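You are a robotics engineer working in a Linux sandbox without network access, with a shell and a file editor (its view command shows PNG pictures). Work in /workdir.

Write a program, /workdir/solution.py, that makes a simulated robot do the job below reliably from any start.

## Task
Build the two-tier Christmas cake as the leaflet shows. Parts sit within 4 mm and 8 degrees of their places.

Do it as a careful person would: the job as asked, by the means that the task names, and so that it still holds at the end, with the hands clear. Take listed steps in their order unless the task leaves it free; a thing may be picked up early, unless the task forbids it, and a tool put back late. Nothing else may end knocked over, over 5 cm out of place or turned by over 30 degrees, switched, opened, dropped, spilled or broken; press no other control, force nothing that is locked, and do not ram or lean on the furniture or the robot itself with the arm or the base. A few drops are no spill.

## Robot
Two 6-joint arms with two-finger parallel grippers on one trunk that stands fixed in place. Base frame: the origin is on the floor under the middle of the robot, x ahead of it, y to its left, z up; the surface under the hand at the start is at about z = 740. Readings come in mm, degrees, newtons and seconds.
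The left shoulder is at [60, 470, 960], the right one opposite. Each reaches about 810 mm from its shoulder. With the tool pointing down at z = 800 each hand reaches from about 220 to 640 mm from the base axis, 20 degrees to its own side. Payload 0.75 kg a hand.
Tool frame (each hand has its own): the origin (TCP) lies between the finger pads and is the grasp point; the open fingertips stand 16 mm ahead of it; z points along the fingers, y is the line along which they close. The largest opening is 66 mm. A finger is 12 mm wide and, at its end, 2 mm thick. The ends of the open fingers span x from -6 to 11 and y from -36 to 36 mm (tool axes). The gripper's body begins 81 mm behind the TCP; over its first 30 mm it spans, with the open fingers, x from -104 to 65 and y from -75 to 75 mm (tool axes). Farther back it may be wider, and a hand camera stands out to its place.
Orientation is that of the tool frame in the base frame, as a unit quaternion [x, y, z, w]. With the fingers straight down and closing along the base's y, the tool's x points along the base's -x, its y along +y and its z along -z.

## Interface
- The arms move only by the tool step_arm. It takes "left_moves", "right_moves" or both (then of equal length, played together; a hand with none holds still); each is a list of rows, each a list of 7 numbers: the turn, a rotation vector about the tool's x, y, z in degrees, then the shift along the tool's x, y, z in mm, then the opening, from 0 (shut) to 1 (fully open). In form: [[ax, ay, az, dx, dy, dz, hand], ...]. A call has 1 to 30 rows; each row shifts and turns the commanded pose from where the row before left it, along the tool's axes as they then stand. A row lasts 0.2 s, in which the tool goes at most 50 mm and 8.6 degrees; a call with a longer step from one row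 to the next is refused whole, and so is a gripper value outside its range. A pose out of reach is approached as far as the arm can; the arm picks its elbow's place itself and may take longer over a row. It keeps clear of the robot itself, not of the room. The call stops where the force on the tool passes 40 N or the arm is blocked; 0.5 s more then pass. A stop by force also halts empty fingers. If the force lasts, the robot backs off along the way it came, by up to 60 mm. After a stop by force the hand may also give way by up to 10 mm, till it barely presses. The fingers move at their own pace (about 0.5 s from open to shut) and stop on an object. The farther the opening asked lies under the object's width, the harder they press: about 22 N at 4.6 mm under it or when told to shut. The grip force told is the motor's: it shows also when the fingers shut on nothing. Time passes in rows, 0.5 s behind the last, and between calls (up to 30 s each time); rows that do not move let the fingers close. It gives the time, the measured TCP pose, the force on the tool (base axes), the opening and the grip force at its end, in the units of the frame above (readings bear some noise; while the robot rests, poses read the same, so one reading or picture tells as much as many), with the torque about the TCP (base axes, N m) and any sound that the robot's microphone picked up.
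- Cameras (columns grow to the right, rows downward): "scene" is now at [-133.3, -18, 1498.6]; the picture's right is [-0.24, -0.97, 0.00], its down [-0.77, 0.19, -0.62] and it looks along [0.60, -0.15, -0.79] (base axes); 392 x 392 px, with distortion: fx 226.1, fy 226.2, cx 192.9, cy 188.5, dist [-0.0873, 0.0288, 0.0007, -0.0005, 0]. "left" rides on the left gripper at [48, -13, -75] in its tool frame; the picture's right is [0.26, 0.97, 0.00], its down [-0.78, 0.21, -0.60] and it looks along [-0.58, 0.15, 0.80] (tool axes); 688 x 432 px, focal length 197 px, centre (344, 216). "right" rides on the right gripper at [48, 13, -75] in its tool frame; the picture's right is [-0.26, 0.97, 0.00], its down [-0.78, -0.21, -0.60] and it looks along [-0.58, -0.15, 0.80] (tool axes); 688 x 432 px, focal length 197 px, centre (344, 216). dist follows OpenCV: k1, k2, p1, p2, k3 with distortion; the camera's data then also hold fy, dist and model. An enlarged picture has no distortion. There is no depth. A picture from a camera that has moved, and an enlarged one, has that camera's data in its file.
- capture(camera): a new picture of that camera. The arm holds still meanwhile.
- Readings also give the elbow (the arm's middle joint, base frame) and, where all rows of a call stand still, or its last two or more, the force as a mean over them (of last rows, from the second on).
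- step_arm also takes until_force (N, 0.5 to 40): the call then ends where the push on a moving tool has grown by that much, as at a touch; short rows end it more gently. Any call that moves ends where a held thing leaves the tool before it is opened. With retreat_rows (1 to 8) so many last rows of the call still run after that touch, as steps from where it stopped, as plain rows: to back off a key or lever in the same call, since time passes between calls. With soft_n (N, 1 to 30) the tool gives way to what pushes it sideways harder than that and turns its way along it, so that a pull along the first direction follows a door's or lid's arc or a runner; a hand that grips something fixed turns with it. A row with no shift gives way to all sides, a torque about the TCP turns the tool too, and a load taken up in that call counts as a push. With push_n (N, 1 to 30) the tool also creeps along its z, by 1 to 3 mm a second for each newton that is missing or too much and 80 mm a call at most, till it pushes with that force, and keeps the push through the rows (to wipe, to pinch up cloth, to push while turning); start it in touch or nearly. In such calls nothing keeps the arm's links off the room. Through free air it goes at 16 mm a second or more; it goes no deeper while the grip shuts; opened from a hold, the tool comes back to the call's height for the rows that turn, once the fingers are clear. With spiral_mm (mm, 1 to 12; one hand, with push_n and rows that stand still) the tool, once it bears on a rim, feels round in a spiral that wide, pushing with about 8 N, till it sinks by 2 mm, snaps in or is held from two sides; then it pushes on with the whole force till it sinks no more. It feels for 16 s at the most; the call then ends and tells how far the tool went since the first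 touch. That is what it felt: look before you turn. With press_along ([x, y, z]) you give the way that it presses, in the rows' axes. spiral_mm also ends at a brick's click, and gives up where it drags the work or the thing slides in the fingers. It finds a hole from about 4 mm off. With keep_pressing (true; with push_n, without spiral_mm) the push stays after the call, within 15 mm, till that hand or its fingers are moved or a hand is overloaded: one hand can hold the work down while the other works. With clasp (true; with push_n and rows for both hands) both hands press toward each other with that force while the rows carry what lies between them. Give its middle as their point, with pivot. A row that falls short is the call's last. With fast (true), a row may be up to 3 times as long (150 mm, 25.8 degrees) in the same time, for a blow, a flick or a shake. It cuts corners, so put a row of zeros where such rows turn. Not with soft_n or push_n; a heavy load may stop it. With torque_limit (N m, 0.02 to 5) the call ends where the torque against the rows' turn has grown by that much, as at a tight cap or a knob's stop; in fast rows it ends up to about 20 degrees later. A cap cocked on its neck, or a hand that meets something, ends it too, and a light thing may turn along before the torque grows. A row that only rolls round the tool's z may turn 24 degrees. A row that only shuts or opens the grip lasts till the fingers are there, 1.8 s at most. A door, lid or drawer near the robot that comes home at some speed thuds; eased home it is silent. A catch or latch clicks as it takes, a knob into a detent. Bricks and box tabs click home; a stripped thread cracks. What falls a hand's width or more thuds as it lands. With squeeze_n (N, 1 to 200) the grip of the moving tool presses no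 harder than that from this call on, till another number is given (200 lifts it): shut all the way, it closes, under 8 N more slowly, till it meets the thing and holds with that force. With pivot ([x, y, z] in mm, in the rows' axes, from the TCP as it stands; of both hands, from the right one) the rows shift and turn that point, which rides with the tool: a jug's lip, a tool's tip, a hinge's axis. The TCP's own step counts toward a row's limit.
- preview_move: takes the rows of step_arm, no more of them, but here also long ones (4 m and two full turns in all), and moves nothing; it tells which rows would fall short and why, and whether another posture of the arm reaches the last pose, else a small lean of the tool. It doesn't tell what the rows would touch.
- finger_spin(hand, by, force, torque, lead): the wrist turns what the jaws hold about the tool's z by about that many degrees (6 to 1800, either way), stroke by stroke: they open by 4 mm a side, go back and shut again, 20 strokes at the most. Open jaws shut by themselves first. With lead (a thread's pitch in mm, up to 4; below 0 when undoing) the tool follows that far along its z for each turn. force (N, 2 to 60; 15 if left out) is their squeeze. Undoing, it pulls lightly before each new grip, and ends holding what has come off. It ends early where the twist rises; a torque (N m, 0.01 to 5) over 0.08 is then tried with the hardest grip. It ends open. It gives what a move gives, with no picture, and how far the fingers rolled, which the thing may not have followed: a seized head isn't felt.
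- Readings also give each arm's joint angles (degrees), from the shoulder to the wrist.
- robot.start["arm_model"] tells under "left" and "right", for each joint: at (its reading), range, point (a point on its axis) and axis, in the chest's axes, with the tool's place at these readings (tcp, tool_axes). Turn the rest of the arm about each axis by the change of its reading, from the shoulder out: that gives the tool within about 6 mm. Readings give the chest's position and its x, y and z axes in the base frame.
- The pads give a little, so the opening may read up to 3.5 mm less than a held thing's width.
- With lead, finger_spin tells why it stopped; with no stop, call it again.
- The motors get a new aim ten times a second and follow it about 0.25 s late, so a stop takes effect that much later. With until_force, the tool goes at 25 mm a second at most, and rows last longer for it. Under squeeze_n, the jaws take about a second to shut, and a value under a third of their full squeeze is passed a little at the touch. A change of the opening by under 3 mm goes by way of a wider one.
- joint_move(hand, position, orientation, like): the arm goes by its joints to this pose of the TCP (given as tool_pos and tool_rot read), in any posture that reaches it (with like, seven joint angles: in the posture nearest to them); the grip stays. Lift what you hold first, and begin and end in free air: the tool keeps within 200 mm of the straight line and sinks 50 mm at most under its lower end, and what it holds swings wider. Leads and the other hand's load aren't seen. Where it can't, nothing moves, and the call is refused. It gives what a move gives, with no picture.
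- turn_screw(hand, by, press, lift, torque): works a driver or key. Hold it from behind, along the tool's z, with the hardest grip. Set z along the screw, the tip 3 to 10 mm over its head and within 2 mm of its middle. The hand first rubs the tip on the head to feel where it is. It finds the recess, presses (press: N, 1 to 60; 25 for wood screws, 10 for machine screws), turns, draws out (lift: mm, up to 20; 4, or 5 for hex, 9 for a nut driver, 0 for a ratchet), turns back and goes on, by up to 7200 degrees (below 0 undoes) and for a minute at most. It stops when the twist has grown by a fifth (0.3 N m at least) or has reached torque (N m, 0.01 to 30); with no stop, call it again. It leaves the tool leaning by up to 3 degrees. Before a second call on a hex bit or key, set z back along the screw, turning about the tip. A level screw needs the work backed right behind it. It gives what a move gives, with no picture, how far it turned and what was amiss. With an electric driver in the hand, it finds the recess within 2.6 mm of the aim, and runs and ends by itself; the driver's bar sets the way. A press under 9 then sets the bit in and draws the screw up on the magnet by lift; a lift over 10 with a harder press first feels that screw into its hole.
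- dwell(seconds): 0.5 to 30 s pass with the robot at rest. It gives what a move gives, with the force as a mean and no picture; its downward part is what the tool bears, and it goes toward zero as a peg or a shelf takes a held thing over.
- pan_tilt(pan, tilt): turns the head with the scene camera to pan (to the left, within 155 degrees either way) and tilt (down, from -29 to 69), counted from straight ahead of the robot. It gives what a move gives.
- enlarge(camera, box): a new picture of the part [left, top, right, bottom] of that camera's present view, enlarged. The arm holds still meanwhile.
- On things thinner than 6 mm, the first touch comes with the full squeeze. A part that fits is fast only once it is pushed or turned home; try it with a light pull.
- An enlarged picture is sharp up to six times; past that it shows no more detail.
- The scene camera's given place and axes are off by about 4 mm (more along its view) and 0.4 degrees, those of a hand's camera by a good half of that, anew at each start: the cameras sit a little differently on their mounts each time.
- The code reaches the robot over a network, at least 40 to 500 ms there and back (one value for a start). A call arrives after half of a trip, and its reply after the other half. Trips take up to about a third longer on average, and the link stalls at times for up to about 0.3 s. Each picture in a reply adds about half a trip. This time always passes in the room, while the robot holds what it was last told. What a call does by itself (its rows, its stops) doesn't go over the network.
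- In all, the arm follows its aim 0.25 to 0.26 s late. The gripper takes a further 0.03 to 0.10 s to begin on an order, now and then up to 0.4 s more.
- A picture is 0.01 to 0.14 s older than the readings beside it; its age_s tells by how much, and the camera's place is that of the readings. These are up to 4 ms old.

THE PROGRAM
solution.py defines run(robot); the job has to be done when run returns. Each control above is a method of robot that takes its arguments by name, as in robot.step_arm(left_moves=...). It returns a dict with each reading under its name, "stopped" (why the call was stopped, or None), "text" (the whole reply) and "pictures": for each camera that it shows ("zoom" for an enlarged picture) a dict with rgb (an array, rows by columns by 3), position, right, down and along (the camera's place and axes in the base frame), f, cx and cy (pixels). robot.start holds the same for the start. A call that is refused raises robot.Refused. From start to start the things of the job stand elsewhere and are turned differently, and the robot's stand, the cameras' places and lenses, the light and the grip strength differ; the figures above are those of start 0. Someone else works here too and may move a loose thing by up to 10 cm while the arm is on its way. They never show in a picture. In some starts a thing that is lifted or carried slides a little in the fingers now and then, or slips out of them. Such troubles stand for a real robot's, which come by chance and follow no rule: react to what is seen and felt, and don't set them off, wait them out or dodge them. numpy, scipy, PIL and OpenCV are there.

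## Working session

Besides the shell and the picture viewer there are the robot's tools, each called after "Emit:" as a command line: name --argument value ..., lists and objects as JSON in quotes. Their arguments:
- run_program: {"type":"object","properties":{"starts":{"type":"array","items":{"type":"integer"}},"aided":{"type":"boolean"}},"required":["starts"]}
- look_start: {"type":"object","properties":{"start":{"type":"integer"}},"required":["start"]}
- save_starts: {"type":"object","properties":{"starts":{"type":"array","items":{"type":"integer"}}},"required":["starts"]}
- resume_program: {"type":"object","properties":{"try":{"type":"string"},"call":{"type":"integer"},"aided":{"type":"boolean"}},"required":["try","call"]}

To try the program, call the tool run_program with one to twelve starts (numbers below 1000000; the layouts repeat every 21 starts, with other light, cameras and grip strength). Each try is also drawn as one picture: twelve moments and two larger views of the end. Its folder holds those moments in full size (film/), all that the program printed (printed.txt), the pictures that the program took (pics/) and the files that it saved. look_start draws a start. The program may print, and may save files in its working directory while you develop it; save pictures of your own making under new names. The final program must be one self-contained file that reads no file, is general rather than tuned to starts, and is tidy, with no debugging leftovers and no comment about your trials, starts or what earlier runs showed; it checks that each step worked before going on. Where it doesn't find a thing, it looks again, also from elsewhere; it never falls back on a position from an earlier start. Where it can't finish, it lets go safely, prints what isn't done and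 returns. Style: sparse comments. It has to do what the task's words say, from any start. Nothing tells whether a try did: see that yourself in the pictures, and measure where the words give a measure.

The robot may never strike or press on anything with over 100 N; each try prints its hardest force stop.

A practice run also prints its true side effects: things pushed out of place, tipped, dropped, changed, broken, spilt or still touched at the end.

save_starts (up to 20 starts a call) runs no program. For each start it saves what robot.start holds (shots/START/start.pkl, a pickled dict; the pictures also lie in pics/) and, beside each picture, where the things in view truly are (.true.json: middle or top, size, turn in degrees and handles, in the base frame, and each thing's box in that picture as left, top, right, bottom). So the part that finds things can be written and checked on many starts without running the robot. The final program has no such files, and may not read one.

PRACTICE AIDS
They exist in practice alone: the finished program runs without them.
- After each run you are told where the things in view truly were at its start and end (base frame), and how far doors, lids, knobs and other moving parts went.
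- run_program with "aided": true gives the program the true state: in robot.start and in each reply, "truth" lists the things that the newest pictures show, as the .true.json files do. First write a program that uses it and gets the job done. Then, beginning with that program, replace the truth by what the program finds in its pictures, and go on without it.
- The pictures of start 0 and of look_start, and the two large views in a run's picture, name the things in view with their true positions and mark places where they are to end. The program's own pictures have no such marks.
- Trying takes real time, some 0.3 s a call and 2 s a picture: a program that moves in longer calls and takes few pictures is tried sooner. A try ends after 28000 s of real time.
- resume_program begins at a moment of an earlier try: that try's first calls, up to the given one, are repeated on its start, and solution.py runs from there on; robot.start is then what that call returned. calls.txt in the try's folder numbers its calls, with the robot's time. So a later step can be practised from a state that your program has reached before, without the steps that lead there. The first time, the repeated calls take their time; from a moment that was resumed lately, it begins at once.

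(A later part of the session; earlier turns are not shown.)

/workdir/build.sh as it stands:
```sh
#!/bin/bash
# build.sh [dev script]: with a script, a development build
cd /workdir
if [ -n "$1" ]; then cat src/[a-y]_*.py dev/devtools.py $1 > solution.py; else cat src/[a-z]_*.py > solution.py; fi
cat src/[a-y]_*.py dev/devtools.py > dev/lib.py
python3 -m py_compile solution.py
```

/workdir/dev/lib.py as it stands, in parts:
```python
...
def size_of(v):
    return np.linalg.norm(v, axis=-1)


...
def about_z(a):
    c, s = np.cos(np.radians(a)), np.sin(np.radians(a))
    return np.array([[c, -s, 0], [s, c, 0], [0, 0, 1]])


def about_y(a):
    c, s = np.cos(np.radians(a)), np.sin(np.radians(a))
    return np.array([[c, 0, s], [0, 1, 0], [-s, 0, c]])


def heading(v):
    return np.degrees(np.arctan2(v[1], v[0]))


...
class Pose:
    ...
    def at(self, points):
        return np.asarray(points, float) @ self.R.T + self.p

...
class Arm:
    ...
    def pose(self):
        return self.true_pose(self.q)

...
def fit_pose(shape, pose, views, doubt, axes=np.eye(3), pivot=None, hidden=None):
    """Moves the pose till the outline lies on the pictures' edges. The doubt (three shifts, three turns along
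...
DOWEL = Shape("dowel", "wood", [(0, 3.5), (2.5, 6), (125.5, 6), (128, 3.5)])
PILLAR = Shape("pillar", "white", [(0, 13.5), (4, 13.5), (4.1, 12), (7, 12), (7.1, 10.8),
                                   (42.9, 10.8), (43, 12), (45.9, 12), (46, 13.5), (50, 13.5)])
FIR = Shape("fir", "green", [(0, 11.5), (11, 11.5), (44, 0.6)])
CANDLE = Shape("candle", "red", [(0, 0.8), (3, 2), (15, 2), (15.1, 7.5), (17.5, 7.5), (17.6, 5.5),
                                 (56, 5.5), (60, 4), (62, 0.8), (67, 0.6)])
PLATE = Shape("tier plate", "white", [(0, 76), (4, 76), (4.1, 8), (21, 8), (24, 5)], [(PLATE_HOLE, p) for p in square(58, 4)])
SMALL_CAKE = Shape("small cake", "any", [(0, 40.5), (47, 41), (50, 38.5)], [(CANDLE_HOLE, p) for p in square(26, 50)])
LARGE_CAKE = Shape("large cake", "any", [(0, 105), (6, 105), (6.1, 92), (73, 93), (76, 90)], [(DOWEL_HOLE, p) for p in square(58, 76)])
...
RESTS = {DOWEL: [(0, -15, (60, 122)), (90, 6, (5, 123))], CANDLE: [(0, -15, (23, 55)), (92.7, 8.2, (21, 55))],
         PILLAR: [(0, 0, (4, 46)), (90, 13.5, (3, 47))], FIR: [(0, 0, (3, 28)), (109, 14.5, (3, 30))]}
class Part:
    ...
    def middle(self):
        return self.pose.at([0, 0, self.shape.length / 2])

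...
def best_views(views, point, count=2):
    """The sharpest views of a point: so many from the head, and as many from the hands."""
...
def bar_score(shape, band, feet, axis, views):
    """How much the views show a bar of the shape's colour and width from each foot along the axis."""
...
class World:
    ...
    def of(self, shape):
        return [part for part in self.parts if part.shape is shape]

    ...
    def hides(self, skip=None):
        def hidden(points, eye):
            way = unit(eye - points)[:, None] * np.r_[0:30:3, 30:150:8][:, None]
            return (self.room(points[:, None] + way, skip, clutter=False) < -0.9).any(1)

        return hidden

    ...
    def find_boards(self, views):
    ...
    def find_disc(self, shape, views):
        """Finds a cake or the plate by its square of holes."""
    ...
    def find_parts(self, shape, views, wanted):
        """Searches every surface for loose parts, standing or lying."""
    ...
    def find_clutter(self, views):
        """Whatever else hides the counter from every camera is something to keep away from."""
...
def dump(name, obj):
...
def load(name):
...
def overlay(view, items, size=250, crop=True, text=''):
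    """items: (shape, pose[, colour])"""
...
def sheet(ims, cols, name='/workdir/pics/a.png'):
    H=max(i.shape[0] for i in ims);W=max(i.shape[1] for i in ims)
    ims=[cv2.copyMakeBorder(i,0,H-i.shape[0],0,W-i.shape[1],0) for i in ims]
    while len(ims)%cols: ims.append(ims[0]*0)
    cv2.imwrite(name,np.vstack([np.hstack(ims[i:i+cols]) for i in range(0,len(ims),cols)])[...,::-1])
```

```bash
cd /workdir && cat src/f_rig.py dev/t6.py dev/devtools.py
```

```text
# ---------------------------------------------------------------- moving and looking

class Rig:
    def __init__(self, robot, world):
        self.robot, self.world = robot, world
        self.left, self.right = self.arms = Arm("left", robot.start), Arm("right", robot.start)
        self.head, self.head_fix = None, Pose([0, 0, 0])

    def other(self, arm):
        return self.left if arm is self.right else self.right

    def note(self, reply):
        for arm in self.arms:
            arm.read(reply)
        self.track_loads()
        return reply

    def track_loads(self):
        for arm in self.arms:
            if arm.load:
                arm.load.pose = arm.pose * arm.grasp

    def play(self, paths, **options):
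        """Sends each arm's command through its joint path, one row a point. Gives why it stopped, if it did."""
        count = max(len(path) for path in paths.values())
        for first in range(0, count, 30):
            index = np.arange(first, min(first + 30, count))
            moves = {arm.name + "_moves": arm.rows_through(np.asarray(path)[np.minimum(index, len(path) - 1)])
                     for arm, path in paths.items()}
            reply = self.note(self.robot.step_arm(**moves, **options))
            why = reply["stopped"] or next((key for key in reply if "out of reach" in key), None)
            if why:
                for arm in paths:
                    arm.aim, arm.in_step, arm.last_run = arm.q, False, None
                return why
        return None

    def jump(self, arm, q):
        """Goes by the joints, after which the command is known exactly."""
        pose = arm.forward(q)
        self.note(self.robot.joint_move(hand=arm.name, position=pose.p.tolist(), like=np.insert(q, 2, 0).tolist(),
                                        orientation=Rotation.from_matrix(pose.R).as_quat().tolist()))
        arm.aim, arm.in_step, arm.last_run = q, True, None

    def resync(self, arm):
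        if not arm.in_step:
            try:
                self.jump(arm, arm.q + arm.edges(arm.q).mean(0))
            except self.robot.Refused:
                pass

    def follow(self, arm, path, **options):
        """Moves along a joint path, then slackens the aim so that the joints stay."""
        self.resync(arm)
        aims, slack = arm.aims_for(path)
        aims = self.spaced(arm, arm.aim, aims[0], 40, False) + aims[1:] + [aims[-1], path[-1] + arm.edges(path[-1]).mean(0)]
        arm.last_run = path[-1], slack
        why = self.play({arm: aims}, **options)
        if why:
            raise Trouble(f"the {arm.name} arm stopped: {why}")

    @staticmethod
    def shares(rows, ease):
        steps = np.ones(int(rows) + 1)
        if ease and rows > 0.5:
            steps = np.concatenate([[0.3, 0.65], steps[1:], [0.65, 0.3]])
        return np.cumsum(steps) / steps.sum()

    def spaced(self, arm, a, b, speed, ease=True):
        """Joint points from a to b, close enough for one row each."""
        probe = [arm.forward(a + (b - a) * t) for t in np.linspace(0, 1, 9)]
        rows = 8 * max(max(size_of(p.p - o.p) / speed, size_of(turn_of(p.R @ o.R.T)) / 7) for p, o in zip(probe, probe[1:]))
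        return [a + (b - a) * t for t in self.shares(rows, ease)]

    def line(self, arm, a, goal, speed, ease=False):
        """Joint points that take the tool straight from the joints a to the goal, or None."""
        start = arm.true_pose(a)
        rows = max(size_of(goal.p - start.p) / speed, size_of(turn_of(goal.R @ start.R.T)) / 4)
        poses = [start.toward(goal, t) for t in self.shares(rows, ease)]
        path = arm.readings(np.array([pose.p for pose in poses]), np.array([pose.R for pose in poses]))
        give = np.array([0, 1.5, 3, 3, 3, 2]) * np.linspace(1, 0, len(path) + 1)[1:, None]
        sound = np.all((path > JOINT_LOW - give) & (path < JOINT_HIGH + give)) and np.abs(np.diff([a, *path], axis=0)).max() < 40
        return list(path) if sound else None

    def glide(self, arm, goal, speed=7.0, **options):
        path = self.line(arm, arm.q, goal, speed)
        if path is None:
            raise Trouble(f"the {arm.name} arm cannot reach a place")
        self.follow(arm, path, **options)

    def settle(self, arm, goal, speed=7.0, within=1.0, tries=3):
        """Glides through free air and corrects the miss that the hand's camera tells."""
        for _ in range(tries):
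            self.glide(arm, goal, speed)
            self.hand_view(arm)
            miss = size_of(arm.pose.p - goal.p)
            if miss > 6:
                arm.in_step, arm.last_run, arm.learnt = False, None, arm.learnt / 2
            arm.learn(0.5)
            if miss < within:
                break
        return miss

    def raised(self, arm, q, rise):
        """The same tool axes higher up, drawn in toward the shoulder as far as the reach asks."""
        pose = arm.true_pose(q)
        inward = unit((arm.shoulder - pose.p) * [1, 1, 0])
        for pull in np.arange(0, rise + 1, 15):
            high = arm.joints_for(pose.shifted(UP * rise + inward * pull))
            if high is not None and np.abs(high - q).max() < 100:
                return high
        return None

    def route(self, arm, goal, margin=16.0):
        """A joint path to the goal that keeps the arm and its load clear of things and of the other arm."""
        other = self.other(arm)
        tree = cKDTree(other.body(other.q))
        level = arm.load is not None and arm.load.shape.radius > 30

        def room(q):
            body = arm.body(q)
            return min(self.world.room(body, arm.load).min(), tree.query(body, distance_upper_bound=60)[0].min() * 0.6)

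        ends = [(arm.true_pose(q).p, room(q) - 2) for q in (arm.q, goal)]

        @functools.cache
        def leg(a, b):
            a, b = np.array(a), np.array(b)
            path = self.line(arm, a, arm.true_pose(b), 18, True) if level else self.spaced(arm, a, b, 26 if arm.load else 34)
            for q in path or []:
                tool = arm.true_pose(q).p
                if room(q) < min(margin, *(clear + 0.2 * size_of(tool - place) for place, clear in ends)):
                    return None
            return path

        rises = (0, 40, 80, 130, 200)
        first, last = ([q if not rise else self.raised(arm, q, rise) for rise in rises] for q in (arm.q, goal))
        for by_park in (False, True):
            for i, j in sorted(itertools.product(range(len(rises)), repeat=2), key=sum):
                if first[i] is not None and last[j] is not None:
                    stops = [arm.q] + [first[i]] * (i > 0) + [self.parked(arm)] * by_park + [last[j]] * (j > 0) + [goal]
                    legs = [leg(tuple(a), tuple(b)) for a, b in zip(stops, stops[1:])]
                    if all(legs):
                        return sum(legs, [])
        return None

    def go(self, arm, goal):
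        q = arm.joints_for(goal) if isinstance(goal, Pose) else goal
        path = None if q is None else self.route(arm, q) or self.route(arm, q, 8.0)
        if path is None:
            raise Trouble(f"no free way for the {arm.name} arm")
        self.follow(arm, path)
        if np.abs(arm.q - q).max() > 12:
            self.jump(arm, q)

    def parked(self, arm):
        return arm.inverse(np.array([290, -590 * arm.side, 1050]), tool_axes(0, 0))

    def park(self, arm):
        if np.abs(arm.q - self.parked(arm)).max() > 5:
            self.go(arm, self.parked(arm))

    def set_grip(self, arm, width, wait=0):
        self.resync(arm)
        arm.grip = np.clip(width / OPENING, 0, 1)
        self.play({arm: [arm.aim] * (1 + wait)})

    def covered(self, view):
        for arm in self.arms:
            view.cover(arm.pieces(arm.q))
        return view

    def hand_view(self, arm, points=None):
        """A picture from the hand, enlarged round the points. Its pose is the best reading of the joints."""
        if points is None:
            data = self.robot.capture(camera=arm.name)["pictures"][arm.name]
        else:
            whole = np.array([344, 216])
            local = (arm.pose * arm.eye).local(points)
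            pixels = np.clip(local[:, :2] / np.maximum(local[:, 2:], 5) * 197, -whole, whole) + whole
            half = whole * np.clip((np.ptp(pixels, axis=0) / whole / 2).max(), 1 / 6, 0.99)
            middle = np.clip((pixels.min(0) + pixels.max(0)) / 2, half, 2 * whole - half)
            box = np.round([*(middle - half), *(middle + half)]).astype(int).tolist()
            data = self.robot.enlarge(camera=arm.name, box=box)["pictures"]["zoom"]
        view = View(data, arm.name)
        tool = view.told * arm.mount.inv()
        q = arm.inverse(tool.p, tool.R)
        if np.abs(q - arm.q).max() < 4:
            arm.q = q
        view.q, view.pose = arm.q, arm.pose * arm.eye
        self.track_loads()
        return self.covered(view)

    def head_view(self, centre, span):
        """An enlarged head picture of about `span` mm round a place."""
        size = self.head.rgb.shape[0]
        half = int(np.clip(span / 2 * self.head.f / self.head.pose.local(centre)[2], size / 12 + 0.5, size / 2 - 1))
        u, v = np.clip(self.head.project(centre), half, size - half).astype(int).tolist()
        view = View(self.robot.enlarge(camera="scene", box=[u - half, v - half, u + half, v + half])["pictures"]["zoom"], "scene")
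        view.pose = self.head_fix * view.told
        return self.covered(view)

    def views_of(self, points, arms, border=15):
        box = np.array(list(itertools.product(*zip(points.min(0) - border, points.max(0) + border))))
        return [self.hand_view(arm, box) for arm in arms] + [self.head_view(box.mean(0), np.ptp(box, axis=0).max())]

    def head_survey(self):
        return [self.head_view([x, y, COUNTER], 400) for x in (610, 370) for y in (330, -540, 40, -250)]

    def overhead_survey(self, shift=0):
        """Looks straight down on the counter, strip by strip."""
        views = []
        for strips in ({self.left: 80, self.right: -460}, {self.left: 270, self.right: -100}, {self.right: -280}):
            paths = {}
            for arm, y in strips.items():
                pose = Pose([460 + shift, y + shift - arm.side * 90, 1035], tool_axes(90 * arm.side, 2))
                paths[arm] = self.spaced(arm, arm.aim, arm.inverse(pose.p, pose.R), 40)
                paths[arm] += paths[arm][-1:] * 2
            self.play(paths)
            for arm, y in strips.items():
                strip = [[x, y + shift + side, COUNTER] for x in (220, 720) for side in (-110, 110)]
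                views.append(self.hand_view(arm, np.array(strip)))
        self.play({arm: self.spaced(arm, arm.aim, self.parked(arm), 40) for arm in self.arms})
        return views

    def calibrate(self):
        """Fits the arms' and cameras' errors on the counter's grain. Gives the head's views of the counter."""
        for arm in self.arms:
            self.jump(arm, self.parked(arm))
        self.note(self.robot.pan_tilt(pan=-7, tilt=50))
        self.head = View(self.robot.capture(camera="scene")["pictures"]["scene"], "scene")
        views = self.head_survey()
        chart, sightings = grain(*mosaic(views))[0], []
        stations = [(350, 430, 950, 0, 0, 0), (500, 330, 960, 10, 35, 20), (480, 270, 950, 50, 45, -70),
                    (330, 180, 930, 60, 10, -60), (330, 200, 960, 40, 40, -150), (480, 420, 960, -25, 40, -120),
                    (420, 200, 980, 10, 20, 80), (380, 330, 940, 90, 35, 60)]
        for x, y, z, azimuth, lean, roll in stations:
            paths = {}
            for arm in self.arms:
                q = arm.inverse(np.array([x, -y * arm.side, z]), tool_axes(azimuth * arm.side, lean) @ about_z(roll * arm.side))
                paths[arm] = self.spaced(arm, arm.aim, q, 40) + [q]
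            self.play(paths)
            for arm in self.arms:
                view = self.hand_view(arm)
                pairs = locate(chart, view)
                if pairs is not None:
                    sightings.append((arm, view, *pairs))
        self.play({arm: self.spaced(arm, arm.aim, self.parked(arm), 40) for arm in self.arms})
        if any(sum(seen[0] is arm for seen in sightings) < 3 for arm in self.arms):
            raise Trouble("the cameras could not be matched on the counter")
        self.head_fix, misfit = fit_errors(self.arms, self.head.told.p, sightings)
        for view in views + [self.head]:
            view.pose = self.head_fix * view.told
        print(f"calibrated on {len(sightings)} pictures, misfit {misfit:.2f} px")
        return views
def run(robot):
    world=World(); rig=Rig(robot,world)
    views=rig.calibrate()+rig.overhead_survey()
    dump('cal.pkl',dict(views=views,arms=rig.arms,head=rig.head,fix=rig.head_fix))


import pickle, time
np.set_printoptions(precision=2, suppress=True, linewidth=170)
def dump(name, obj):
    def plain(o):
        if isinstance(o, Shape): return {'__shape__': [k for k, v in globals().items() if v is o and k.isupper()][0]}
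        if type(o).__name__ in ('Pose','View','Arm','Part','Grasp','World','Seat'):
            return {'__cls__': type(o).__name__, **{k: plain(v) for k, v in o.__dict__.items() if k not in ('robot','soft','rig','bright')}}
        if isinstance(o, dict): return {k: plain(v) for k, v in o.items()}
        if isinstance(o, (list, tuple)): return [plain(v) for v in o]
        return o
    pickle.dump(plain(obj), open(name, 'wb'))
def load(name):
    def rich(o):
        if isinstance(o, dict) and '__shape__' in o: return globals()[o['__shape__']]
        if isinstance(o, dict) and '__cls__' in o:
            x = object.__new__(globals()[o['__cls__']]); x.__dict__.update({k: rich(v) for k, v in o.items() if k != '__cls__'}); return x
        if isinstance(o, dict): return {k: rich(v) for k, v in o.items()}
        if isinstance(o, list): return [rich(v) for v in o]
        return o
    return rich(pickle.load(open(name, 'rb')))
def overlay(view, items, size=250, crop=True, text=''):
    """items: (shape, pose[, colour])"""
    P=[view.project(it[0].outline(it[1],view.pose.p)[0]) for it in items]
    h,w=view.rgb.shape[:2]
    if crop:
        a=np.concatenate(P); c=(a.min(0)+a.max(0))/2; r=np.ptp(a,axis=0).max()*0.65+6; s=size/(2*r); o=c-r; shape=(size,size)
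    else: s=size/h; o=np.array([-.5,-.5]); shape=(int(w*s),size)
    im=cv2.warpAffine(view.rgb,np.array([[s,0,-o[0]*s],[0,s,-o[1]*s]]),shape,flags=cv2.INTER_CUBIC)
    for it,p in zip(items,P):
        for u in (p-o)*s:
            if np.abs(u).max()<5000: cv2.circle(im,(int(round(u[0])),int(round(u[1]))),1 if size>200 and crop else 0,it[2] if len(it)>2 else (255,0,255),-1)
    cv2.putText(im,text,(2,12),0,0.42,(0,255,255),1)
    return im
def sheet(ims, cols, name='/workdir/pics/a.png'):
    H=max(i.shape[0] for i in ims);W=max(i.shape[1] for i in ims)
    ims=[cv2.copyMakeBorder(i,0,H-i.shape[0],0,W-i.shape[1],0) for i in ims]
    while len(ims)%cols: ims.append(ims[0]*0)
    cv2.imwrite(name,np.vstack([np.hstack(ims[i:i+cols]) for i in range(0,len(ims),cols)])[...,::-1])
```

```bash
cd /workdir && cat src/b_calib.py && nproc && free -g && python3 -c "import cv2,scipy,numpy;print(cv2.__version__,scipy.__version__,numpy.__version__)"; ls shots/0; cat shots/0/pics/*scene*.true.json | head -c 2500
```

```text
# ---------------------------------------------------------------- calibration on the counter's grain

MAP_CORNER, MAP_SHAPE = np.array([200.0, -800.0]), (620, 1400)


def grain(rgb, seen):
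    """The fine pattern of the dark grey counter, and where that counter shows."""
    soft = cv2.blur(rgb, (5, 5)).astype(np.float32)
    high, low = soft.max(2), soft.min(2)
    level = np.median(high[seen]) if seen.any() else 0
    stone = (seen & (high - low < 0.4 * high + 6) & (high < max(2.2 * level, 130))).astype(np.float32)
    log = np.log(cv2.cvtColor(rgb, cv2.COLOR_RGB2GRAY).astype(np.float32) + 12)
    mean = cv2.GaussianBlur(log * stone, (0, 0), 4) / (cv2.GaussianBlur(stone, (0, 0), 4) + 1e-3)
    return np.clip((cv2.GaussianBlur(log, (0, 0), 0.9) - mean) * stone, -0.4, 0.4), stone


def mosaic(views, z=COUNTER, corner=MAP_CORNER, shape=MAP_SHAPE, step=1.0):
    rgb, seen = np.zeros((*shape, 3), np.uint8), np.zeros(shape, bool)
    for view in views:
        part, where = view.flat(corner, shape, z, step)
        rgb[where] = part[where]
        seen |= where
    return rgb, seen


def match_grain(chart, view, reach, half=14, spacing=20):
    """Pairs of a place on the charted counter and the pixel of the view that shows it."""
    fine, stone = grain(*view.flat(MAP_CORNER, MAP_SHAPE, COUNTER))
    size = (2 * half + 1,) * 2
    usable = (cv2.blur(stone, size) > 0.97) & (cv2.blur((np.abs(fine) > 0.015).astype(np.float32), size) > 0.5)
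    m, here, there = half + reach, [], []
    for r, c in itertools.product(range(m, MAP_SHAPE[0] - m, spacing), range(m, MAP_SHAPE[1] - m, spacing)):
        if not usable[r, c]:
            continue
        s = cv2.matchTemplate(chart[r - m:r + m + 1, c - m:c + m + 1],
                              fine[r - half:r + half + 1, c - half:c + half + 1], cv2.TM_CCORR_NORMED)
        _, best, _, (j, i) = cv2.minMaxLoc(s)
        if best > 0.42 and min(i, j) > 0 and max(i, j) < 2 * reach:
            di = (s[i + 1, j] - s[i - 1, j]) / (4 * best - 2 * s[i + 1, j] - 2 * s[i - 1, j] + 1e-9)
            dj = (s[i, j + 1] - s[i, j - 1]) / (4 * best - 2 * s[i, j + 1] - 2 * s[i, j - 1] + 1e-9)
            here.append([r, c])
            there.append([r + i + di - reach, c + j + dj - reach])
    if len(here) < 15:
        return None
    here, there = np.array(here, float), np.array(there)
    _, agree = cv2.findHomography(here, there, cv2.RANSAC, 2.5 if reach > 10 else 1.2)
    if agree is None or agree.sum() < 15:
        return None
    here, there = (np.insert(p[agree.ravel() > 0] + MAP_CORNER, 2, COUNTER, axis=1) for p in (here, there))
    return there, view.project(here)


def locate(chart, view):
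    """Corrects the view's pose by the counter's grain; gives the pairs that it rests on."""
    for reach in (42, 8, 3):
        pairs = match_grain(chart, view, reach)
        if pairs is None:
            return None

        def moved(x):
            return Pose(view.pose.p + x[3:], turn(x[:3]) @ view.pose.R)

        fit = least_squares(lambda x: (view.project(pairs[0], moved(x)) - pairs[1]).ravel(), np.zeros(6),
                            loss="soft_l1", f_scale=0.4, x_scale=[0.3] * 3 + [1] * 3)
        view.pose = moved(fit.x)
    keep = np.linspace(0, len(pairs[0]) - 1, min(len(pairs[0]), 70)).astype(int)
    return pairs[0][keep], pairs[1][keep]


def fit_errors(arms, head, sightings):
    """Fits both arms' errors and the head camera's; gives the head's correction and the misfit in pixels."""
    n = len(ARM_DOUBT)
    doubt = np.concatenate([ARM_DOUBT, ARM_DOUBT, [0.4, 0.4, 0.3, 3, 3, 5]])

    def head_correction(x):
        R = turn(x[2 * n:2 * n + 3])
        return Pose(head + x[2 * n + 3:] - R @ head, R)

    def misfit(x):
        x = x * doubt
        for i, arm in enumerate(arms):
            arm.set_errors(x[i * n:i * n + n])
        fix, out = head_correction(x), []
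        eye = fix.at(head)
        for arm, view, places, pixels in sightings:
            rays = fix.at(places) - eye
            places = eye + rays * (COUNTER - eye[2]) / rays[:, 2:]
            out.append((view.project(places, arm.true_pose(view.q) * arm.eye) - pixels).ravel())
        return np.concatenate(out)

    x = least_squares(lambda x: np.concatenate([misfit(x), 0.7 * x]), np.zeros(len(doubt)), loss="soft_l1").x
    return head_correction(x * doubt), np.sqrt(np.mean(misfit(x) ** 2))
2
               total        used        free      shared  buff/cache   available
Mem:               3           0           3           0           0           3
Swap:              0           0           0
4.12.0 1.16.1 2.3.5
pics
start.pkl
{"time_s": 0.0, "things": [{"name": "large iced cake", "centre": [486.0, -165.0, 778.0], "size": [210.0, 210.0, 76.0], "yaw": -93.0, "tilt": 0, "foot_top_z": [740.0, 816.0], "box": [168, 155, 217, 202]}, {"name": "cake dowel", "centre": [550.0, 158.0, 807.0], "size": [12.0, 12.0, 128.0], "yaw": -90.0, "tilt": 0, "foot_top_z": [743.0, 871.0], "box": [111, 173, 117, 184]}, {"name": "cake pillar", "centre": [633.0, 94.0, 765.0], "size": [27.0, 27.0, 50.0], "yaw": -99.0, "tilt": 0, "foot_top_z": [740.0, 790.0], "box": [125, 159, 133, 172]}, {"name": "sugar fir", "centre": [269.0, 214.0, 762.0], "size": [23.0, 23.0, 44.0], "yaw": 161.0, "tilt": 0, "foot_top_z": [740.0, 784.0], "box": [100, 241, 108, 250]}, {"name": "cake candle", "centre": [338.0, 158.0, 776.0], "size": [15.0, 15.0, 67.0], "yaw": -90.0, "tilt": 3, "foot_top_z": [743.0, 810.0], "box": [113, 218, 119, 226]}, {"name": "cake dowel", "centre": [550.0, 106.0, 807.0], "size": [12.0, 12.0, 128.0], "yaw": -90.0, "tilt": 0, "foot_top_z": [743.0, 871.0], "box": [120, 162, 130, 181]}, {"name":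 "cake pillar", "centre": [359.0, 238.0, 752.0], "size": [27.0, 27.0, 50.0], "yaw": -10.0, "tilt": 90, "foot_top_z": [735.0, 770.0], "box": [89, 222, 104, 230]}, {"name": "sugar fir", "centre": [511.0, 239.0, 748.0], "size": [23.0, 23.0, 44.0], "yaw": 45.0, "tilt": 109, "foot_top_z": [727.0, 769.0], "box": [95, 189, 103, 199]}, {"name": "cake candle", "centre": [338.0, 106.0, 776.0], "size": [15.0, 15.0, 67.0], "yaw": -90.0, "tilt": 3, "foot_top_z": [743.0, 810.0], "box": [127, 214, 133, 223]}, {"name": "cake dowel", "centre": [550.0, 54.0, 807.0], "size": [12.0, 12.0, 128.0], "yaw": -90.0, "tilt": 0, "foot_top_z": [743.0, 871.0], "box": [133, 159, 141, 180]}, {"name": "cake pillar", "centre": [620.0, 178.0, 765.0], "size": [27.0, 27.0, 50.0], "yaw": 33.0, "tilt": 0, "foot_top_z": [740.0, 790.0]}, {"name": "sugar fir", "centre": [598.0, 224.0, 762.0], "size": [23.0, 23.0, 44.0], "yaw": -168.0, "tilt": 0, "foot_top_z": [740.0, 784.0], "box": [98, 173, 104, 181]}, {"name": "cake candle", "centre": [340.0, 56.0, 776.0], "size": [15.0, 15.0, 67.0], "yaw": -90.0, "tilt": 4, "foot_top_z": [743.0, 810.0], "box": [140, 211, 146, 220]}, {"name": "cake dowel", "centre": [550.0, 2.0, 807.0], "size": [12.0, 12.0, 128.0], "yaw": -90.0, "tilt": 0, "foot_top_z": [743.0, 871.0], "box": [146, 156, 154, 178]}, {"name": "cake pillar", "centre": [491.0, 95.0, 783.0], "size": [27.0, 27.0, 50.0], "yaw": -172.0, "tilt": 0, "foot_top_z": [75
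```

Emit:
run_program --starts '[0,13,16,10,5,7]'

```text
start 0: the program ran to its end; ended at 93 s after 46 calls; force stops 0; side effects: none; picture: runs/014_start0/film.png
truly, at the start (base frame, mm): large iced cake middle [486.0, -165.0, 778.0], turned -93.0 degrees; cake dowel middle [550.0, 158.0, 807.0], turned -90.0 degrees; cake pillar middle [633.0, 94.0, 765.0], turned -99.0 degrees; sugar fir middle [269.0, 214.0, 762.0], turned 161.0 degrees; cake candle middle [338.0, 158.0, 776.0], turned -90.0 degrees; cake dowel middle [550.0, 106.0, 807.0], turned -90.0 degrees; cake pillar middle [359.0, 238.0, 752.0], turned -10.0 degrees; sugar fir middle [511.0, 239.0, 748.0], turned 45.0 degrees; cake candle middle [338.0, 106.0, 776.0], turned -90.0 degrees; cake dowel middle [550.0, 54.0, 807.0], turned -90.0 degrees; cake pillar middle [620.0, 178.0, 765.0], turned 33.0 degrees; sugar fir middle [598.0, 224.0, 762.0], turned -168.0 degrees; cake candle middle [340.0, 56.0, 776.0], turned -90.0 degrees; cake dowel middle [550.0, 2.0, 807.0], turned -90.0 degrees; cake pillar middle [491.0, 95.0, 783.0], turned -172.0 degrees; sugar fir middle [557.0, 215.0, 762.0], turned -169.0 degrees
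truly, at the end (base frame, mm): large iced cake middle [486.0, -165.0, 778.0], turned -93.0 degrees; cake dowel middle [550.0, 158.0, 807.0], turned -90.0 degrees; cake pillar middle [633.0, 94.0, 765.0], turned -99.0 degrees; sugar fir middle [269.0, 214.0, 762.0], turned 161.0 degrees; cake candle middle [338.0, 158.0, 776.0], turned -90.0 degrees; cake dowel middle [550.0, 106.0, 807.0], turned -90.0 degrees; cake pillar middle [359.0, 238.0, 752.0], turned -10.0 degrees; sugar fir middle [511.0, 239.0, 748.0], turned 45.0 degrees; cake candle middle [338.0, 106.0, 776.0], turned -90.0 degrees; cake dowel middle [550.0, 54.0, 807.0], turned -90.0 degrees; cake pillar middle [620.0, 178.0, 765.0], turned 33.0 degrees; sugar fir middle [598.0, 224.0, 762.0], turned -168.0 degrees; cake candle middle [340.0, 56.0, 776.0], turned -90.0 degrees; cake dowel middle [550.0, 2.0, 807.0], turned -90.0 degrees; cake pillar middle [491.0, 95.0, 783.0], turned -172.0 degrees; sugar fir middle [557.0, 215.0, 762.0], turned -169.0 degrees
calibrated on 16 pictures, misfit 0.19 px

start 13: the program ran to its end; ended at 73 s after 46 calls; force stops 0; side effects: none; picture: runs/014_start13/film.png
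truly, at the start (base frame, mm): large iced cake middle [541.0, -180.0, 778.0], turned -89.0 degrees; cake dowel middle [600.0, 158.0, 807.0], turned -90.0 degrees; cake pillar middle [406.0, 211.0, 765.0], turned -157.0 degrees; sugar fir middle [658.0, 31.0, 762.0], turned 4.0 degrees; cake candle middle [388.0, 158.0, 776.0], turned -90.0 degrees; cake dowel middle [600.0, 106.0, 807.0], turned -90.0 degrees; cake pillar middle [313.0, -31.0, 751.0], turned -87.0 degrees; sugar fir middle [466.0, 236.0, 762.0], turned 169.0 degrees; cake candle middle [388.0, 106.0, 776.0], turned -90.0 degrees; cake dowel middle [600.0, 54.0, 807.0], turned -90.0 degrees; cake pillar middle [648.0, 217.0, 752.0], turned -35.0 degrees; sugar fir middle [612.0, 256.0, 762.0], turned -103.0 degrees; cake candle middle [390.0, 56.0, 776.0], turned -90.0 degrees; cake dowel middle [600.0, 2.0, 807.0], turned -90.0 degrees; cake pillar middle [392.0, -264.0, 765.0], turned -173.0 degrees; sugar fir middle [558.0, 90.0, 780.0], turned -74.0 degrees
truly, at the end (base frame, mm): large iced cake middle [541.0, -180.0, 778.0], turned -89.0 degrees; cake dowel middle [600.0, 158.0, 807.0], turned -90.0 degrees; cake pillar middle [406.0, 211.0, 765.0], turned -157.0 degrees; sugar fir middle [658.0, 31.0, 762.0], turned 4.0 degrees; cake candle middle [388.0, 158.0, 776.0], turned -90.0 degrees; cake dowel middle [600.0, 106.0, 807.0], turned -90.0 degrees; cake pillar middle [313.0, -31.0, 751.0], turned -87.0 degrees; sugar fir middle [466.0, 236.0, 762.0], turned 169.0 degrees; cake candle middle [388.0, 106.0, 776.0], turned -90.0 degrees; cake dowel middle [600.0, 54.0, 807.0], turned -90.0 degrees; cake pillar middle [648.0, 217.0, 752.0], turned -35.0 degrees; sugar fir middle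 [612.0, 256.0, 762.0], turned -103.0 degrees; cake candle middle [390.0, 56.0, 776.0], turned -90.0 degrees; cake dowel middle [600.0, 2.0, 807.0], turned -90.0 degrees; cake pillar middle [392.0, -264.0, 765.0], turned -173.0 degrees; sugar fir middle [558.0, 90.0, 780.0], turned -74.0 degrees
calibrated on 15 pictures, misfit 0.16 px

start 16: the program ran to its end; ended at 86 s after 46 calls; force stops 0; side effects: none; picture: runs/014_start16/film.png
truly, at the start (base frame, mm): large iced cake middle [530.0, -167.0, 778.0], turned -90.0 degrees; cake dowel middle [572.0, 152.0, 807.0], turned -91.0 degrees; cake pillar middle [653.0, 67.0, 752.0], turned -101.0 degrees; sugar fir middle [659.0, 145.0, 748.0], turned 54.0 degrees; cake candle middle [361.0, 154.0, 776.0], turned -90.0 degrees; cake dowel middle [572.0, 100.0, 807.0], turned -91.0 degrees; cake pillar middle [434.0, 23.0, 783.0], turned -91.0 degrees; sugar fir middle [360.0, 219.0, 762.0], turned -171.0 degrees; cake candle middle [360.0, 102.0, 776.0], turned -90.0 degrees; cake dowel middle [571.0, 48.0, 807.0], turned -91.0 degrees; cake pillar middle [314.0, 219.0, 765.0], turned -89.0 degrees; sugar fir middle [259.0, -5.0, 748.0], turned 85.0 degrees; cake candle middle [362.0, 52.0, 776.0], turned -91.0 degrees; cake dowel middle [571.0, -4.0, 807.0], turned -91.0 degrees; cake pillar middle [631.0, 191.0, 765.0], turned 126.0 degrees; sugar fir middle [350.0, -96.0, 762.0], turned -27.0 degrees
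truly, at the end (base frame, mm): large iced cake middle [530.0, -167.0, 778.0], turned -90.0 degrees; cake dowel middle [572.0, 152.0, 807.0], turned -91.0 degrees; cake pillar middle [653.0, 67.0, 752.0], turned -101.0 degrees; sugar fir middle [659.0, 145.0, 748.0], turned 54.0 degrees; cake candle middle [361.0, 154.0, 776.0], turned -90.0 degrees; cake dowel middle [572.0, 100.0, 807.0], turned -91.0 degrees; cake pillar middle [434.0, 23.0, 783.0], turned -91.0 degrees; sugar fir middle [360.0, 219.0, 762.0], turned -171.0 degrees; cake candle middle [360.0, 102.0, 776.0], turned -90.0 degrees; cake dowel middle [571.0, 48.0, 807.0], turned -91.0 degrees; cake pillar middle [314.0, 219.0, 765.0], turned -89.0 degrees; sugar fir middle [259.0, -5.0, 748.0], turned 85.0 degrees; cake candle middle [362.0, 52.0, 776.0], turned -91.0 degrees; cake dowel middle [571.0, -4.0, 807.0], turned -91.0 degrees; cake pillar middle [631.0, 191.0, 765.0], turned 126.0 degrees; sugar fir middle [350.0, -96.0, 762.0], turned -27.0 degrees
calibrated on 16 pictures, misfit 0.17 px

start 10: the program ran to its end; ended at 76 s after 46 calls; force stops 0; side effects: none; picture: runs/014_start10/film.png
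truly, at the start (base frame, mm): large iced cake middle [565.0, -67.0, 778.0], turned -88.0 degrees; cake dowel middle [600.0, 258.0, 807.0], turned -90.0 degrees; cake pillar middle [535.0, 144.0, 783.0], turned -174.0 degrees; sugar fir middle [311.0, 280.0, 762.0], turned 65.0 degrees; cake candle middle [388.0, 258.0, 776.0], turned -90.0 degrees; cake dowel middle [600.0, 206.0, 807.0], turned -90.0 degrees; cake pillar middle [630.0, 337.0, 765.0], turned 46.0 degrees; sugar fir middle [428.0, 173.0, 780.0], turned -123.0 degrees; cake candle middle [388.0, 206.0, 776.0], turned -90.0 degrees; cake dowel middle [600.0, 154.0, 807.0], turned -90.0 degrees; cake pillar middle [344.0, 30.0, 765.0], turned 116.0 degrees; sugar fir middle [540.0, 325.0, 762.0], turned 174.0 degrees; cake candle middle [390.0, 156.0, 776.0], turned -90.0 degrees; cake dowel middle [600.0, 102.0, 807.0], turned -90.0 degrees; cake pillar middle [678.0, 141.0, 765.0], turned -77.0 degrees; sugar fir middle [317.0, 221.0, 762.0], turned -11.0 degrees
truly, at the end (base frame, mm): large iced cake middle [565.0, -67.0, 778.0], turned -88.0 degrees; cake dowel middle [600.0, 258.0, 807.0], turned -90.0 degrees; cake pillar middle [535.0, 144.0, 783.0], turned -174.0 degrees; sugar fir middle [311.0, 280.0, 762.0], turned 65.0 degrees; cake candle middle [388.0, 258.0, 776.0], turned -90.0 degrees; cake dowel middle [600.0, 206.0, 807.0], turned -90.0 degrees; cake pillar middle [630.0, 337.0, 765.0], turned 46.0 degrees; sugar fir middle [428.0, 173.0, 780.0], turned -123.0 degrees; cake candle middle [388.0, 206.0, 776.0], turned -90.0 degrees; cake dowel middle [600.0, 154.0, 807.0], turned -90.0 degrees; cake pillar middle [344.0, 30.0, 765.0], turned 116.0 degrees; sugar fir middle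 [540.0, 325.0, 762.0], turned 174.0 degrees; cake candle middle [390.0, 156.0, 776.0], turned -90.0 degrees; cake dowel middle [600.0, 102.0, 807.0], turned -90.0 degrees; cake pillar middle [678.0, 141.0, 765.0], turned -77.0 degrees; sugar fir middle [317.0, 221.0, 762.0], turned -11.0 degrees
calibrated on 15 pictures, misfit 0.17 px

start 5: the program ran to its end; ended at 85 s after 46 calls; force stops 0; side effects: none; picture: runs/014_start5/film.png
truly, at the start (base frame, mm): large iced cake middle [569.0, -209.0, 778.0], turned -94.0 degrees; cake dowel middle [600.0, 108.0, 807.0], turned -90.0 degrees; cake pillar middle [396.0, -115.0, 765.0], turned 84.0 degrees; sugar fir middle [405.0, 194.0, 748.0], turned -140.0 degrees; cake candle middle [388.0, 108.0, 776.0], turned -90.0 degrees; cake dowel middle [600.0, 56.0, 807.0], turned -90.0 degrees; cake pillar middle [555.0, -30.0, 783.0], turned -124.0 degrees; sugar fir middle [532.0, 178.0, 762.0], turned -93.0 degrees; cake candle middle [388.0, 56.0, 776.0], turned -90.0 degrees; cake dowel middle [600.0, 4.0, 807.0], turned -90.0 degrees; cake pillar middle [339.0, 151.0, 765.0], turned 145.0 degrees; sugar fir middle [584.0, 161.0, 762.0], turned 106.0 degrees; cake candle middle [390.0, 6.0, 776.0], turned -90.0 degrees; cake dowel middle [600.0, -48.0, 807.0], turned -90.0 degrees; cake pillar middle [446.0, -30.0, 783.0], turned -166.0 degrees; sugar fir middle [314.0, 21.0, 762.0], turned 45.0 degrees
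truly, at the end (base frame, mm): large iced cake middle [569.0, -209.0, 778.0], turned -94.0 degrees; cake dowel middle [600.0, 108.0, 807.0], turned -90.0 degrees; cake pillar middle [396.0, -115.0, 765.0], turned 84.0 degrees; sugar fir middle [405.0, 194.0, 748.0], turned -140.0 degrees; cake candle middle [388.0, 108.0, 776.0], turned -90.0 degrees; cake dowel middle [600.0, 56.0, 807.0], turned -90.0 degrees; cake pillar middle [555.0, -30.0, 783.0], turned -124.0 degrees; sugar fir middle [532.0, 178.0, 762.0], turned -93.0 degrees; cake candle middle [388.0, 56.0, 776.0], turned -90.0 degrees; cake dowel middle [600.0, 4.0, 807.0], turned -90.0 degrees; cake pillar middle [339.0, 151.0, 765.0], turned 145.0 degrees; sugar fir middle [584.0, 161.0, 762.0], turned 106.0 degrees; cake candle middle [390.0, 6.0, 776.0], turned -90.0 degrees; cake dowel middle [600.0, -48.0, 807.0], turned -90.0 degrees; cake pillar middle [446.0, -30.0, 783.0], turned -166.0 degrees; sugar fir middle [314.0, 21.0, 762.0], turned 45.0 degrees
calibrated on 16 pictures, misfit 0.16 px

start 7: the program ran to its end; ended at 71 s after 46 calls; force stops 0; side effects: none; picture: runs/014_start7/film.png
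truly, at the start (base frame, mm): large iced cake middle [531.0, -282.0, 778.0], turned -88.0 degrees; cake dowel middle [550.0, 58.0, 807.0], turned -90.0 degrees; cake pillar middle [359.0, 110.0, 765.0], turned 53.0 degrees; sugar fir middle [439.0, -46.0, 780.0], turned 138.0 degrees; cake candle middle [338.0, 58.0, 776.0], turned -90.0 degrees; cake dowel middle [550.0, 6.0, 807.0], turned -90.0 degrees; cake pillar middle [284.0, -156.0, 765.0], turned 39.0 degrees; sugar fir middle [319.0, 155.0, 762.0], turned -7.0 degrees; cake candle middle [338.0, 6.0, 776.0], turned -90.0 degrees; cake dowel middle [550.0, -46.0, 807.0], turned -90.0 degrees; cake pillar middle [542.0, 105.0, 765.0], turned 172.0 degrees; sugar fir middle [611.0, 24.0, 762.0], turned 13.0 degrees; cake candle middle [340.0, -44.0, 776.0], turned -90.0 degrees; cake dowel middle [550.0, -98.0, 807.0], turned -90.0 degrees; cake pillar middle [466.0, 133.0, 752.0], turned -8.0 degrees; sugar fir middle [374.0, -60.0, 780.0], turned -90.0 degrees
truly, at the end (base frame, mm): large iced cake middle [531.0, -282.0, 778.0], turned -88.0 degrees; cake dowel middle [550.0, 58.0, 807.0], turned -90.0 degrees; cake pillar middle [359.0, 110.0, 765.0], turned 53.0 degrees; sugar fir middle [439.0, -46.0, 780.0], turned 138.0 degrees; cake candle middle [338.0, 58.0, 776.0], turned -90.0 degrees; cake dowel middle [550.0, 6.0, 807.0], turned -90.0 degrees; cake pillar middle [284.0, -156.0, 765.0], turned 39.0 degrees; sugar fir middle [319.0, 155.0, 762.0], turned -7.0 degrees; cake candle middle [338.0, 6.0, 776.0], turned -90.0 degrees; cake dowel middle [550.0, -46.0, 807.0], turned -90.0 degrees; cake pillar middle [542.0, 105.0, 765.0], turned 172.0 degrees; sugar fir middle [611.0, 24.0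, 762.0], turned 13.0 degrees; cake candle middle [340.0, -44.0, 776.0], turned -90.0 degrees; cake dowel middle [550.0, -98.0, 807.0], turned -90.0 degrees; cake pillar middle [466.0, 133.0, 752.0], turned -8.0 degrees; sugar fir middle [374.0, -60.0, 780.0], turned -90.0 degrees
calibrated on 16 pictures, misfit 0.27 px
```

```bash
cd /workdir && cat > dev/tr.py <<'E'
import json,glob,numpy as np
def truth(k):
    out=[]
    for f in sorted(glob.glob(f'/workdir/shots/{k%21}/pics/*.true.json')):
        for t in json.load(open(f))['things']:
            if not any(t['name']==o['name'] and t['centre']==o['centre'] for o in out): out.append(t)
    return out
E
cat > dev/fp.py <<'E'
from lib import *
from tr import truth
import sys
k=int(sys.argv[1]); run=sys.argv[2] if len(sys.argv)>2 else '014'
d=load(f'/workdir/runs/{run}_start{k}/cal.pkl'); views=d['views']
w=World(); t=time.time()
def tick(s):
    global t; print(s,'%.1fs'%(time.time()-t),end='; '); t=time.time()
w.find_boards(views); tick('boards')
for s in (LARGE_CAKE,PLATE,SMALL_CAKE): w.find_disc(s,views); tick(s.name)
for s in (DOWEL,CANDLE,FIR,PILLAR): w.find_parts(s,views,4); tick(s.name)
w.find_clutter(views); tick('clutter'); print()
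for p,h in w.boards: print('board',p.p,heading(p.R[:,0]).round(1),h)
T=truth(k)
for p in w.parts:
    c=[t for t in T if p.shape.name.split()[-1] in t['name'] and p.shape.name.split()[0] in t['name']]
    t=min(c,key=lambda t:size_of(t['centre']-p.middle)) if c else None
    print(p.shape.name,p.middle.round(0),'tilt %.0f'%p.tilt,'q %.2f'%getattr(p,'quality',0),'err',None if t is None else (p.middle-t['centre']).round(1),t and t['tilt'])
dump(f'/workdir/dev/w{k}.pkl',dict(world=w,arms=d['arms']))
ims=[overlay(v,[(p.shape,p.pose) for p in w.parts],size=330,crop=False) for v in views[8:]]
sheet(ims,3)
E
cd dev && python3 fp.py 0; python3 -c "
from tr import truth
print(sorted(set(t['name'] for t in truth(0))), len(truth(0)))"
```

```text
boards 0.3s; ['cake candle', 'cake dowel', 'cake pillar', 'large iced cake', 'sugar fir'] 16Traceback (most recent call last):
  File "/workdir/dev/fp.py", line 10, in <module>
    for s in (LARGE_CAKE,PLATE,SMALL_CAKE): w.find_disc(s,views); tick(s.name)
                                            ~~~~~~~~~~~^^^^^^^^^
  File "/workdir/dev/lib.py", line 721, in find_disc
    pose, met = fit_pose(shape, pose, best_views(views, pose.at([0, 0, place.p[2]])), [2, 2, 0.2, 0.1, 0.1, 2],
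                                      ~~~~~~~~~~^^^^^^^^^^^^^^^^^^^^^^^^^^^^^^^^^^^^
  File "/workdir/dev/lib.py", line 614, in best_views
    ranked = sorted((v for v in views if v.shows(point)), key=sharpness, reverse=True)
  File "/workdir/dev/lib.py", line 614, in <genexpr>
    ranked = sorted((v for v in views if v.shows(point)), key=sharpness, reverse=True)
                                         ~~~~~~~^^^^^^^
  File "/workdir/dev/lib.py", line 131, in shows
    return sample(self.open, self.project(points)) > 0
           ~~~~~~^^^^^^^^^^^^^^^^^^^^^^^^^^^^^^^^^
  File "/workdir/dev/lib.py", line 107, in sample
    return values.reshape(-1, *image.shape[2:])[:len(flat)].reshape(*pixels.shape[:-1], *image.shape[2:])
           ~~~~~~~~~~~~~~~~~~~~~~~~~~~~~~~~~~~~~~~~~~~~~~~~~~~~~~~~^^^^^^^^^^^^^^^^^^^^^^^^^^^^^^^^^^^^^^
TypeError: reshape() takes exactly 1 argument (0 given)
```

```bash
cd /workdir && sed -i 's/\.reshape(\*pixels.shape\[:-1\], \*image.shape\[2:\])/.reshape(pixels.shape[:-1] + image.shape[2:])/' src/a_core.py && ./build.sh dev/t6.py && cd dev && python3 fp.py 0; ls ../shots/0/pics; python3 -c "
import json,glob
for f in glob.glob('../shots/0/pics/*.true.json'): print(f,[t['name'] for t in json.load(open(f))['things']])"
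```

```text
boards 0.3s; large cake 0.4s; tier plate 0.2s; small cake 0.2s; dowel 9.5s; candle 1.5s; fir 1.4s; pillar 5.4s; clutter 0.7s; 
board [ 471.87 -456.4   740.  ] 3.9 [146.17 111.43  18.  ]
board [439.5  81.  740. ] 90.0 [112.  156.5  18. ]
large cake [ 480. -163.  778.] tilt 0 q 0.00 err [-6.4  1.8 -0.2] 0
tier plate [ 412. -545.  770.] tilt 0 q 0.00 err None None
small cake [ 296. -124.  765.] tilt 0 q 0.00 err None None
dowel [544. 107. 807.] tilt 0 q 0.82 err [-6.4  1.1  0. ] 0
dowel [543.   3. 807.] tilt 0 q 0.80 err [-6.6  1.1  0.1] 0
dowel [544. 159. 807.] tilt 0 q 0.74 err [-6.5  1.3  0.1] 0
dowel [532.  54. 807.] tilt 0 q 0.54 err [-17.9   0.1  -0. ] 0
candle [331. 107. 777.] tilt 2 q 0.67 err [-6.5  1.5  0.6] 3
candle [334.  58. 777.] tilt 2 q 0.66 err [-5.9  1.7  0.6] 4
candle [332.   3. 777.] tilt 1 q 0.63 err [ -7.7 -53.4   0.5] 4
candle [332. 160. 776.] tilt 1 q 0.62 err [-6.   1.9  0.5] 3
fir [505. 241. 747.] tilt 109 q 0.83 err [-5.9  1.6 -0.5] 109
fir [551. 216. 762.] tilt 0 q 0.77 err [-6.1  1.3  0.1] 0
fir [592. 225. 762.] tilt 0 q 0.75 err [-5.8  1.5  0.1] 0
fir [263. 215. 762.] tilt 0 q 0.62 err [-6.4  0.5  0.1] 0
pillar [627.  95. 765.] tilt 0 q 0.85 err [-6.1  1.1  0. ] 0
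pillar [485.  96. 783.] tilt 0 q 0.84 err [-6.2  1.2  0.1] 0
pillar [ 689. -302.  753.] tilt 90 q 0.53 err [  56.2 -396.   -11.5] 0
pillar [ 697. -392.  754.] tilt 90 q 0.43 err [  63.9 -485.9  -11.5] 0
000_left.json
000_left.png
000_left.true.json
000_right.json
000_right.png
000_right.true.json
000_scene.json
000_scene.png
000_scene.true.json
../shots/0/pics/000_scene.true.json ['large iced cake', 'cake dowel', 'cake pillar', 'sugar fir', 'cake candle', 'cake dowel', 'cake pillar', 'sugar fir', 'cake candle', 'cake dowel', 'cake pillar', 'sugar fir', 'cake candle', 'cake dowel', 'cake pillar', 'sugar fir']
../shots/0/pics/000_right.true.json ['large iced cake', 'cake dowel', 'cake pillar', 'sugar fir', 'cake candle', 'cake dowel', 'cake pillar', 'sugar fir', 'cake candle', 'cake dowel', 'cake pillar', 'sugar fir', 'cake candle', 'cake dowel', 'cake pillar', 'sugar fir']
../shots/0/pics/000_left.true.json ['large iced cake', 'cake dowel', 'cake pillar', 'sugar fir', 'cake candle', 'cake dowel', 'cake pillar', 'sugar fir', 'cake candle', 'cake dowel', 'cake pillar', 'sugar fir', 'cake candle', 'cake dowel', 'cake pillar', 'sugar fir']
```

View /workdir/pics/a.png

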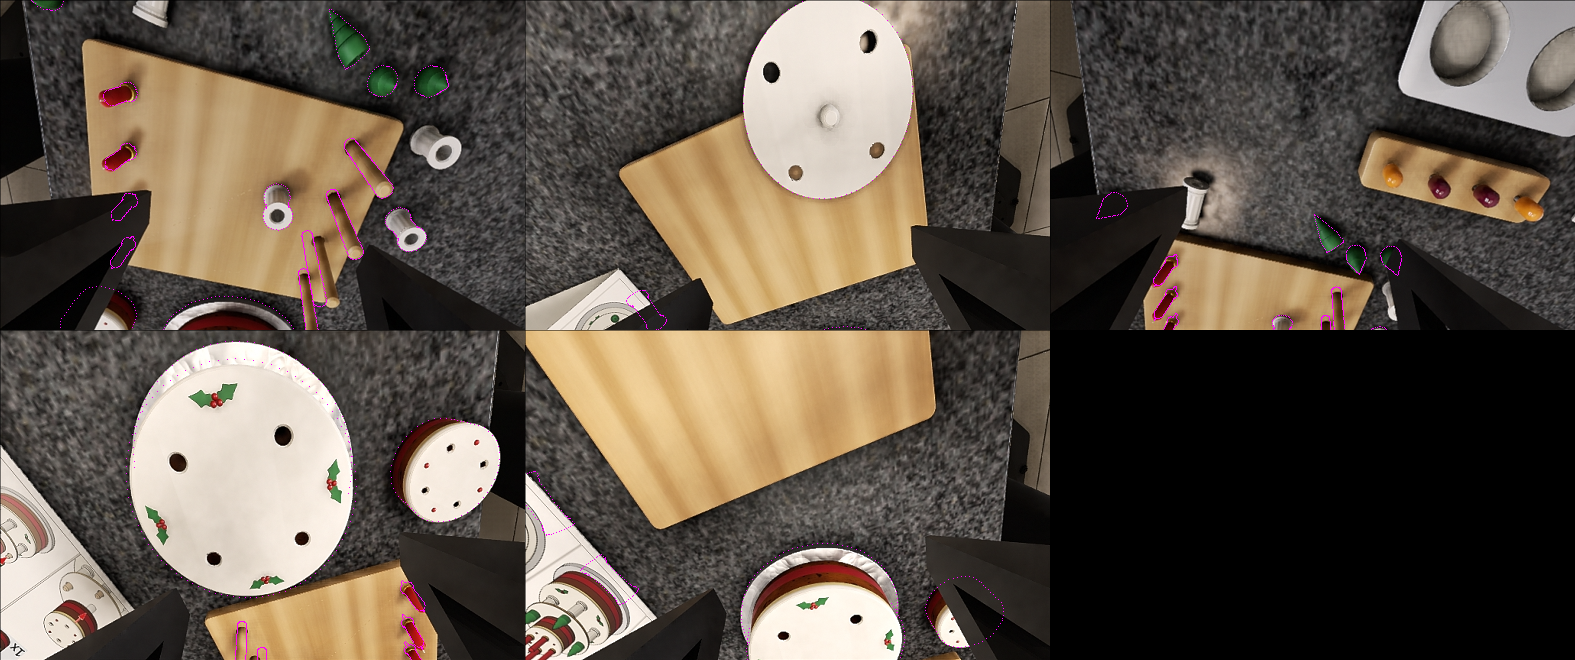

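```bash
cd /workdir/dev && cat > fq.py <<'E'
from lib import *
from tr import truth
import sys
k=int(sys.argv[1]); name=sys.argv[2]
d=load(f'/workdir/runs/014_start{k}/cal.pkl'); views=d['views']
w=load(f'w{k}.pkl')['world']
shape={'pillar':PILLAR,'dowel':DOWEL,'fir':FIR,'candle':CANDLE}[name]
off=w.of(LARGE_CAKE)[0].middle-truth(k)[0]['centre']; off[2]=0
w.parts=[p for p in w.parts if p.shape is not shape]
ims=[]
for t in truth(k):
    if name in t['name']:
        for yaw in ([t['yaw']] if t['tilt']<20 else [t['yaw'],t['yaw']+90,t['yaw']-90,t['yaw']+180]):
            R=about_z(yaw)@about_y(t['tilt']); pose=Pose(np.array(t['centre'])+off-R[:,2]*shape.length/2,R)
            near=best_views(views,pose.at([0,0,shape.length/2]))
            band=RESTS[shape][int(t['tilt']>20)][2]
            bars=[bar_score(shape,band,pose.p[None],pose.axis,[v])[0]*1.4 for v in near]
            if t['tilt']>20 and yaw!=t['yaw']: continue
            p2,met=fit_pose(shape,pose,near,[3,3,1,1,1,6],hidden=w.hides())
            print(t['centre'],t['tilt'],yaw,np.array(bars),met,p2.p-pose.p)
            ims+=[overlay(v,[(shape,p2)],size=230,text=v.camera) for v in near]+[np.zeros((230,230,3),np.uint8)]*(3-len(near))
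sheet(ims,6)
E
python3 fq.py 0 pillar
```

```text
[633.0, 94.0, 765.0] 0 -99.0 [0.97 0.55] [0.86 0.86] [ 0.08 -0.58  0.35]
[359.0, 238.0, 752.0] 90 -10.0 [0.07 0.  ] [0.25 0.18] [ 3.78  6.09 -0.14]
[620.0, 178.0, 765.0] 0 33.0 [0.   0.75] [0.93 0.97] [ 0.27 -0.6   0.2 ]
[491.0, 95.0, 783.0] 0 -172.0 [1.   0.52] [0.82 0.85] [ 0.04 -0.68  0.34]
```

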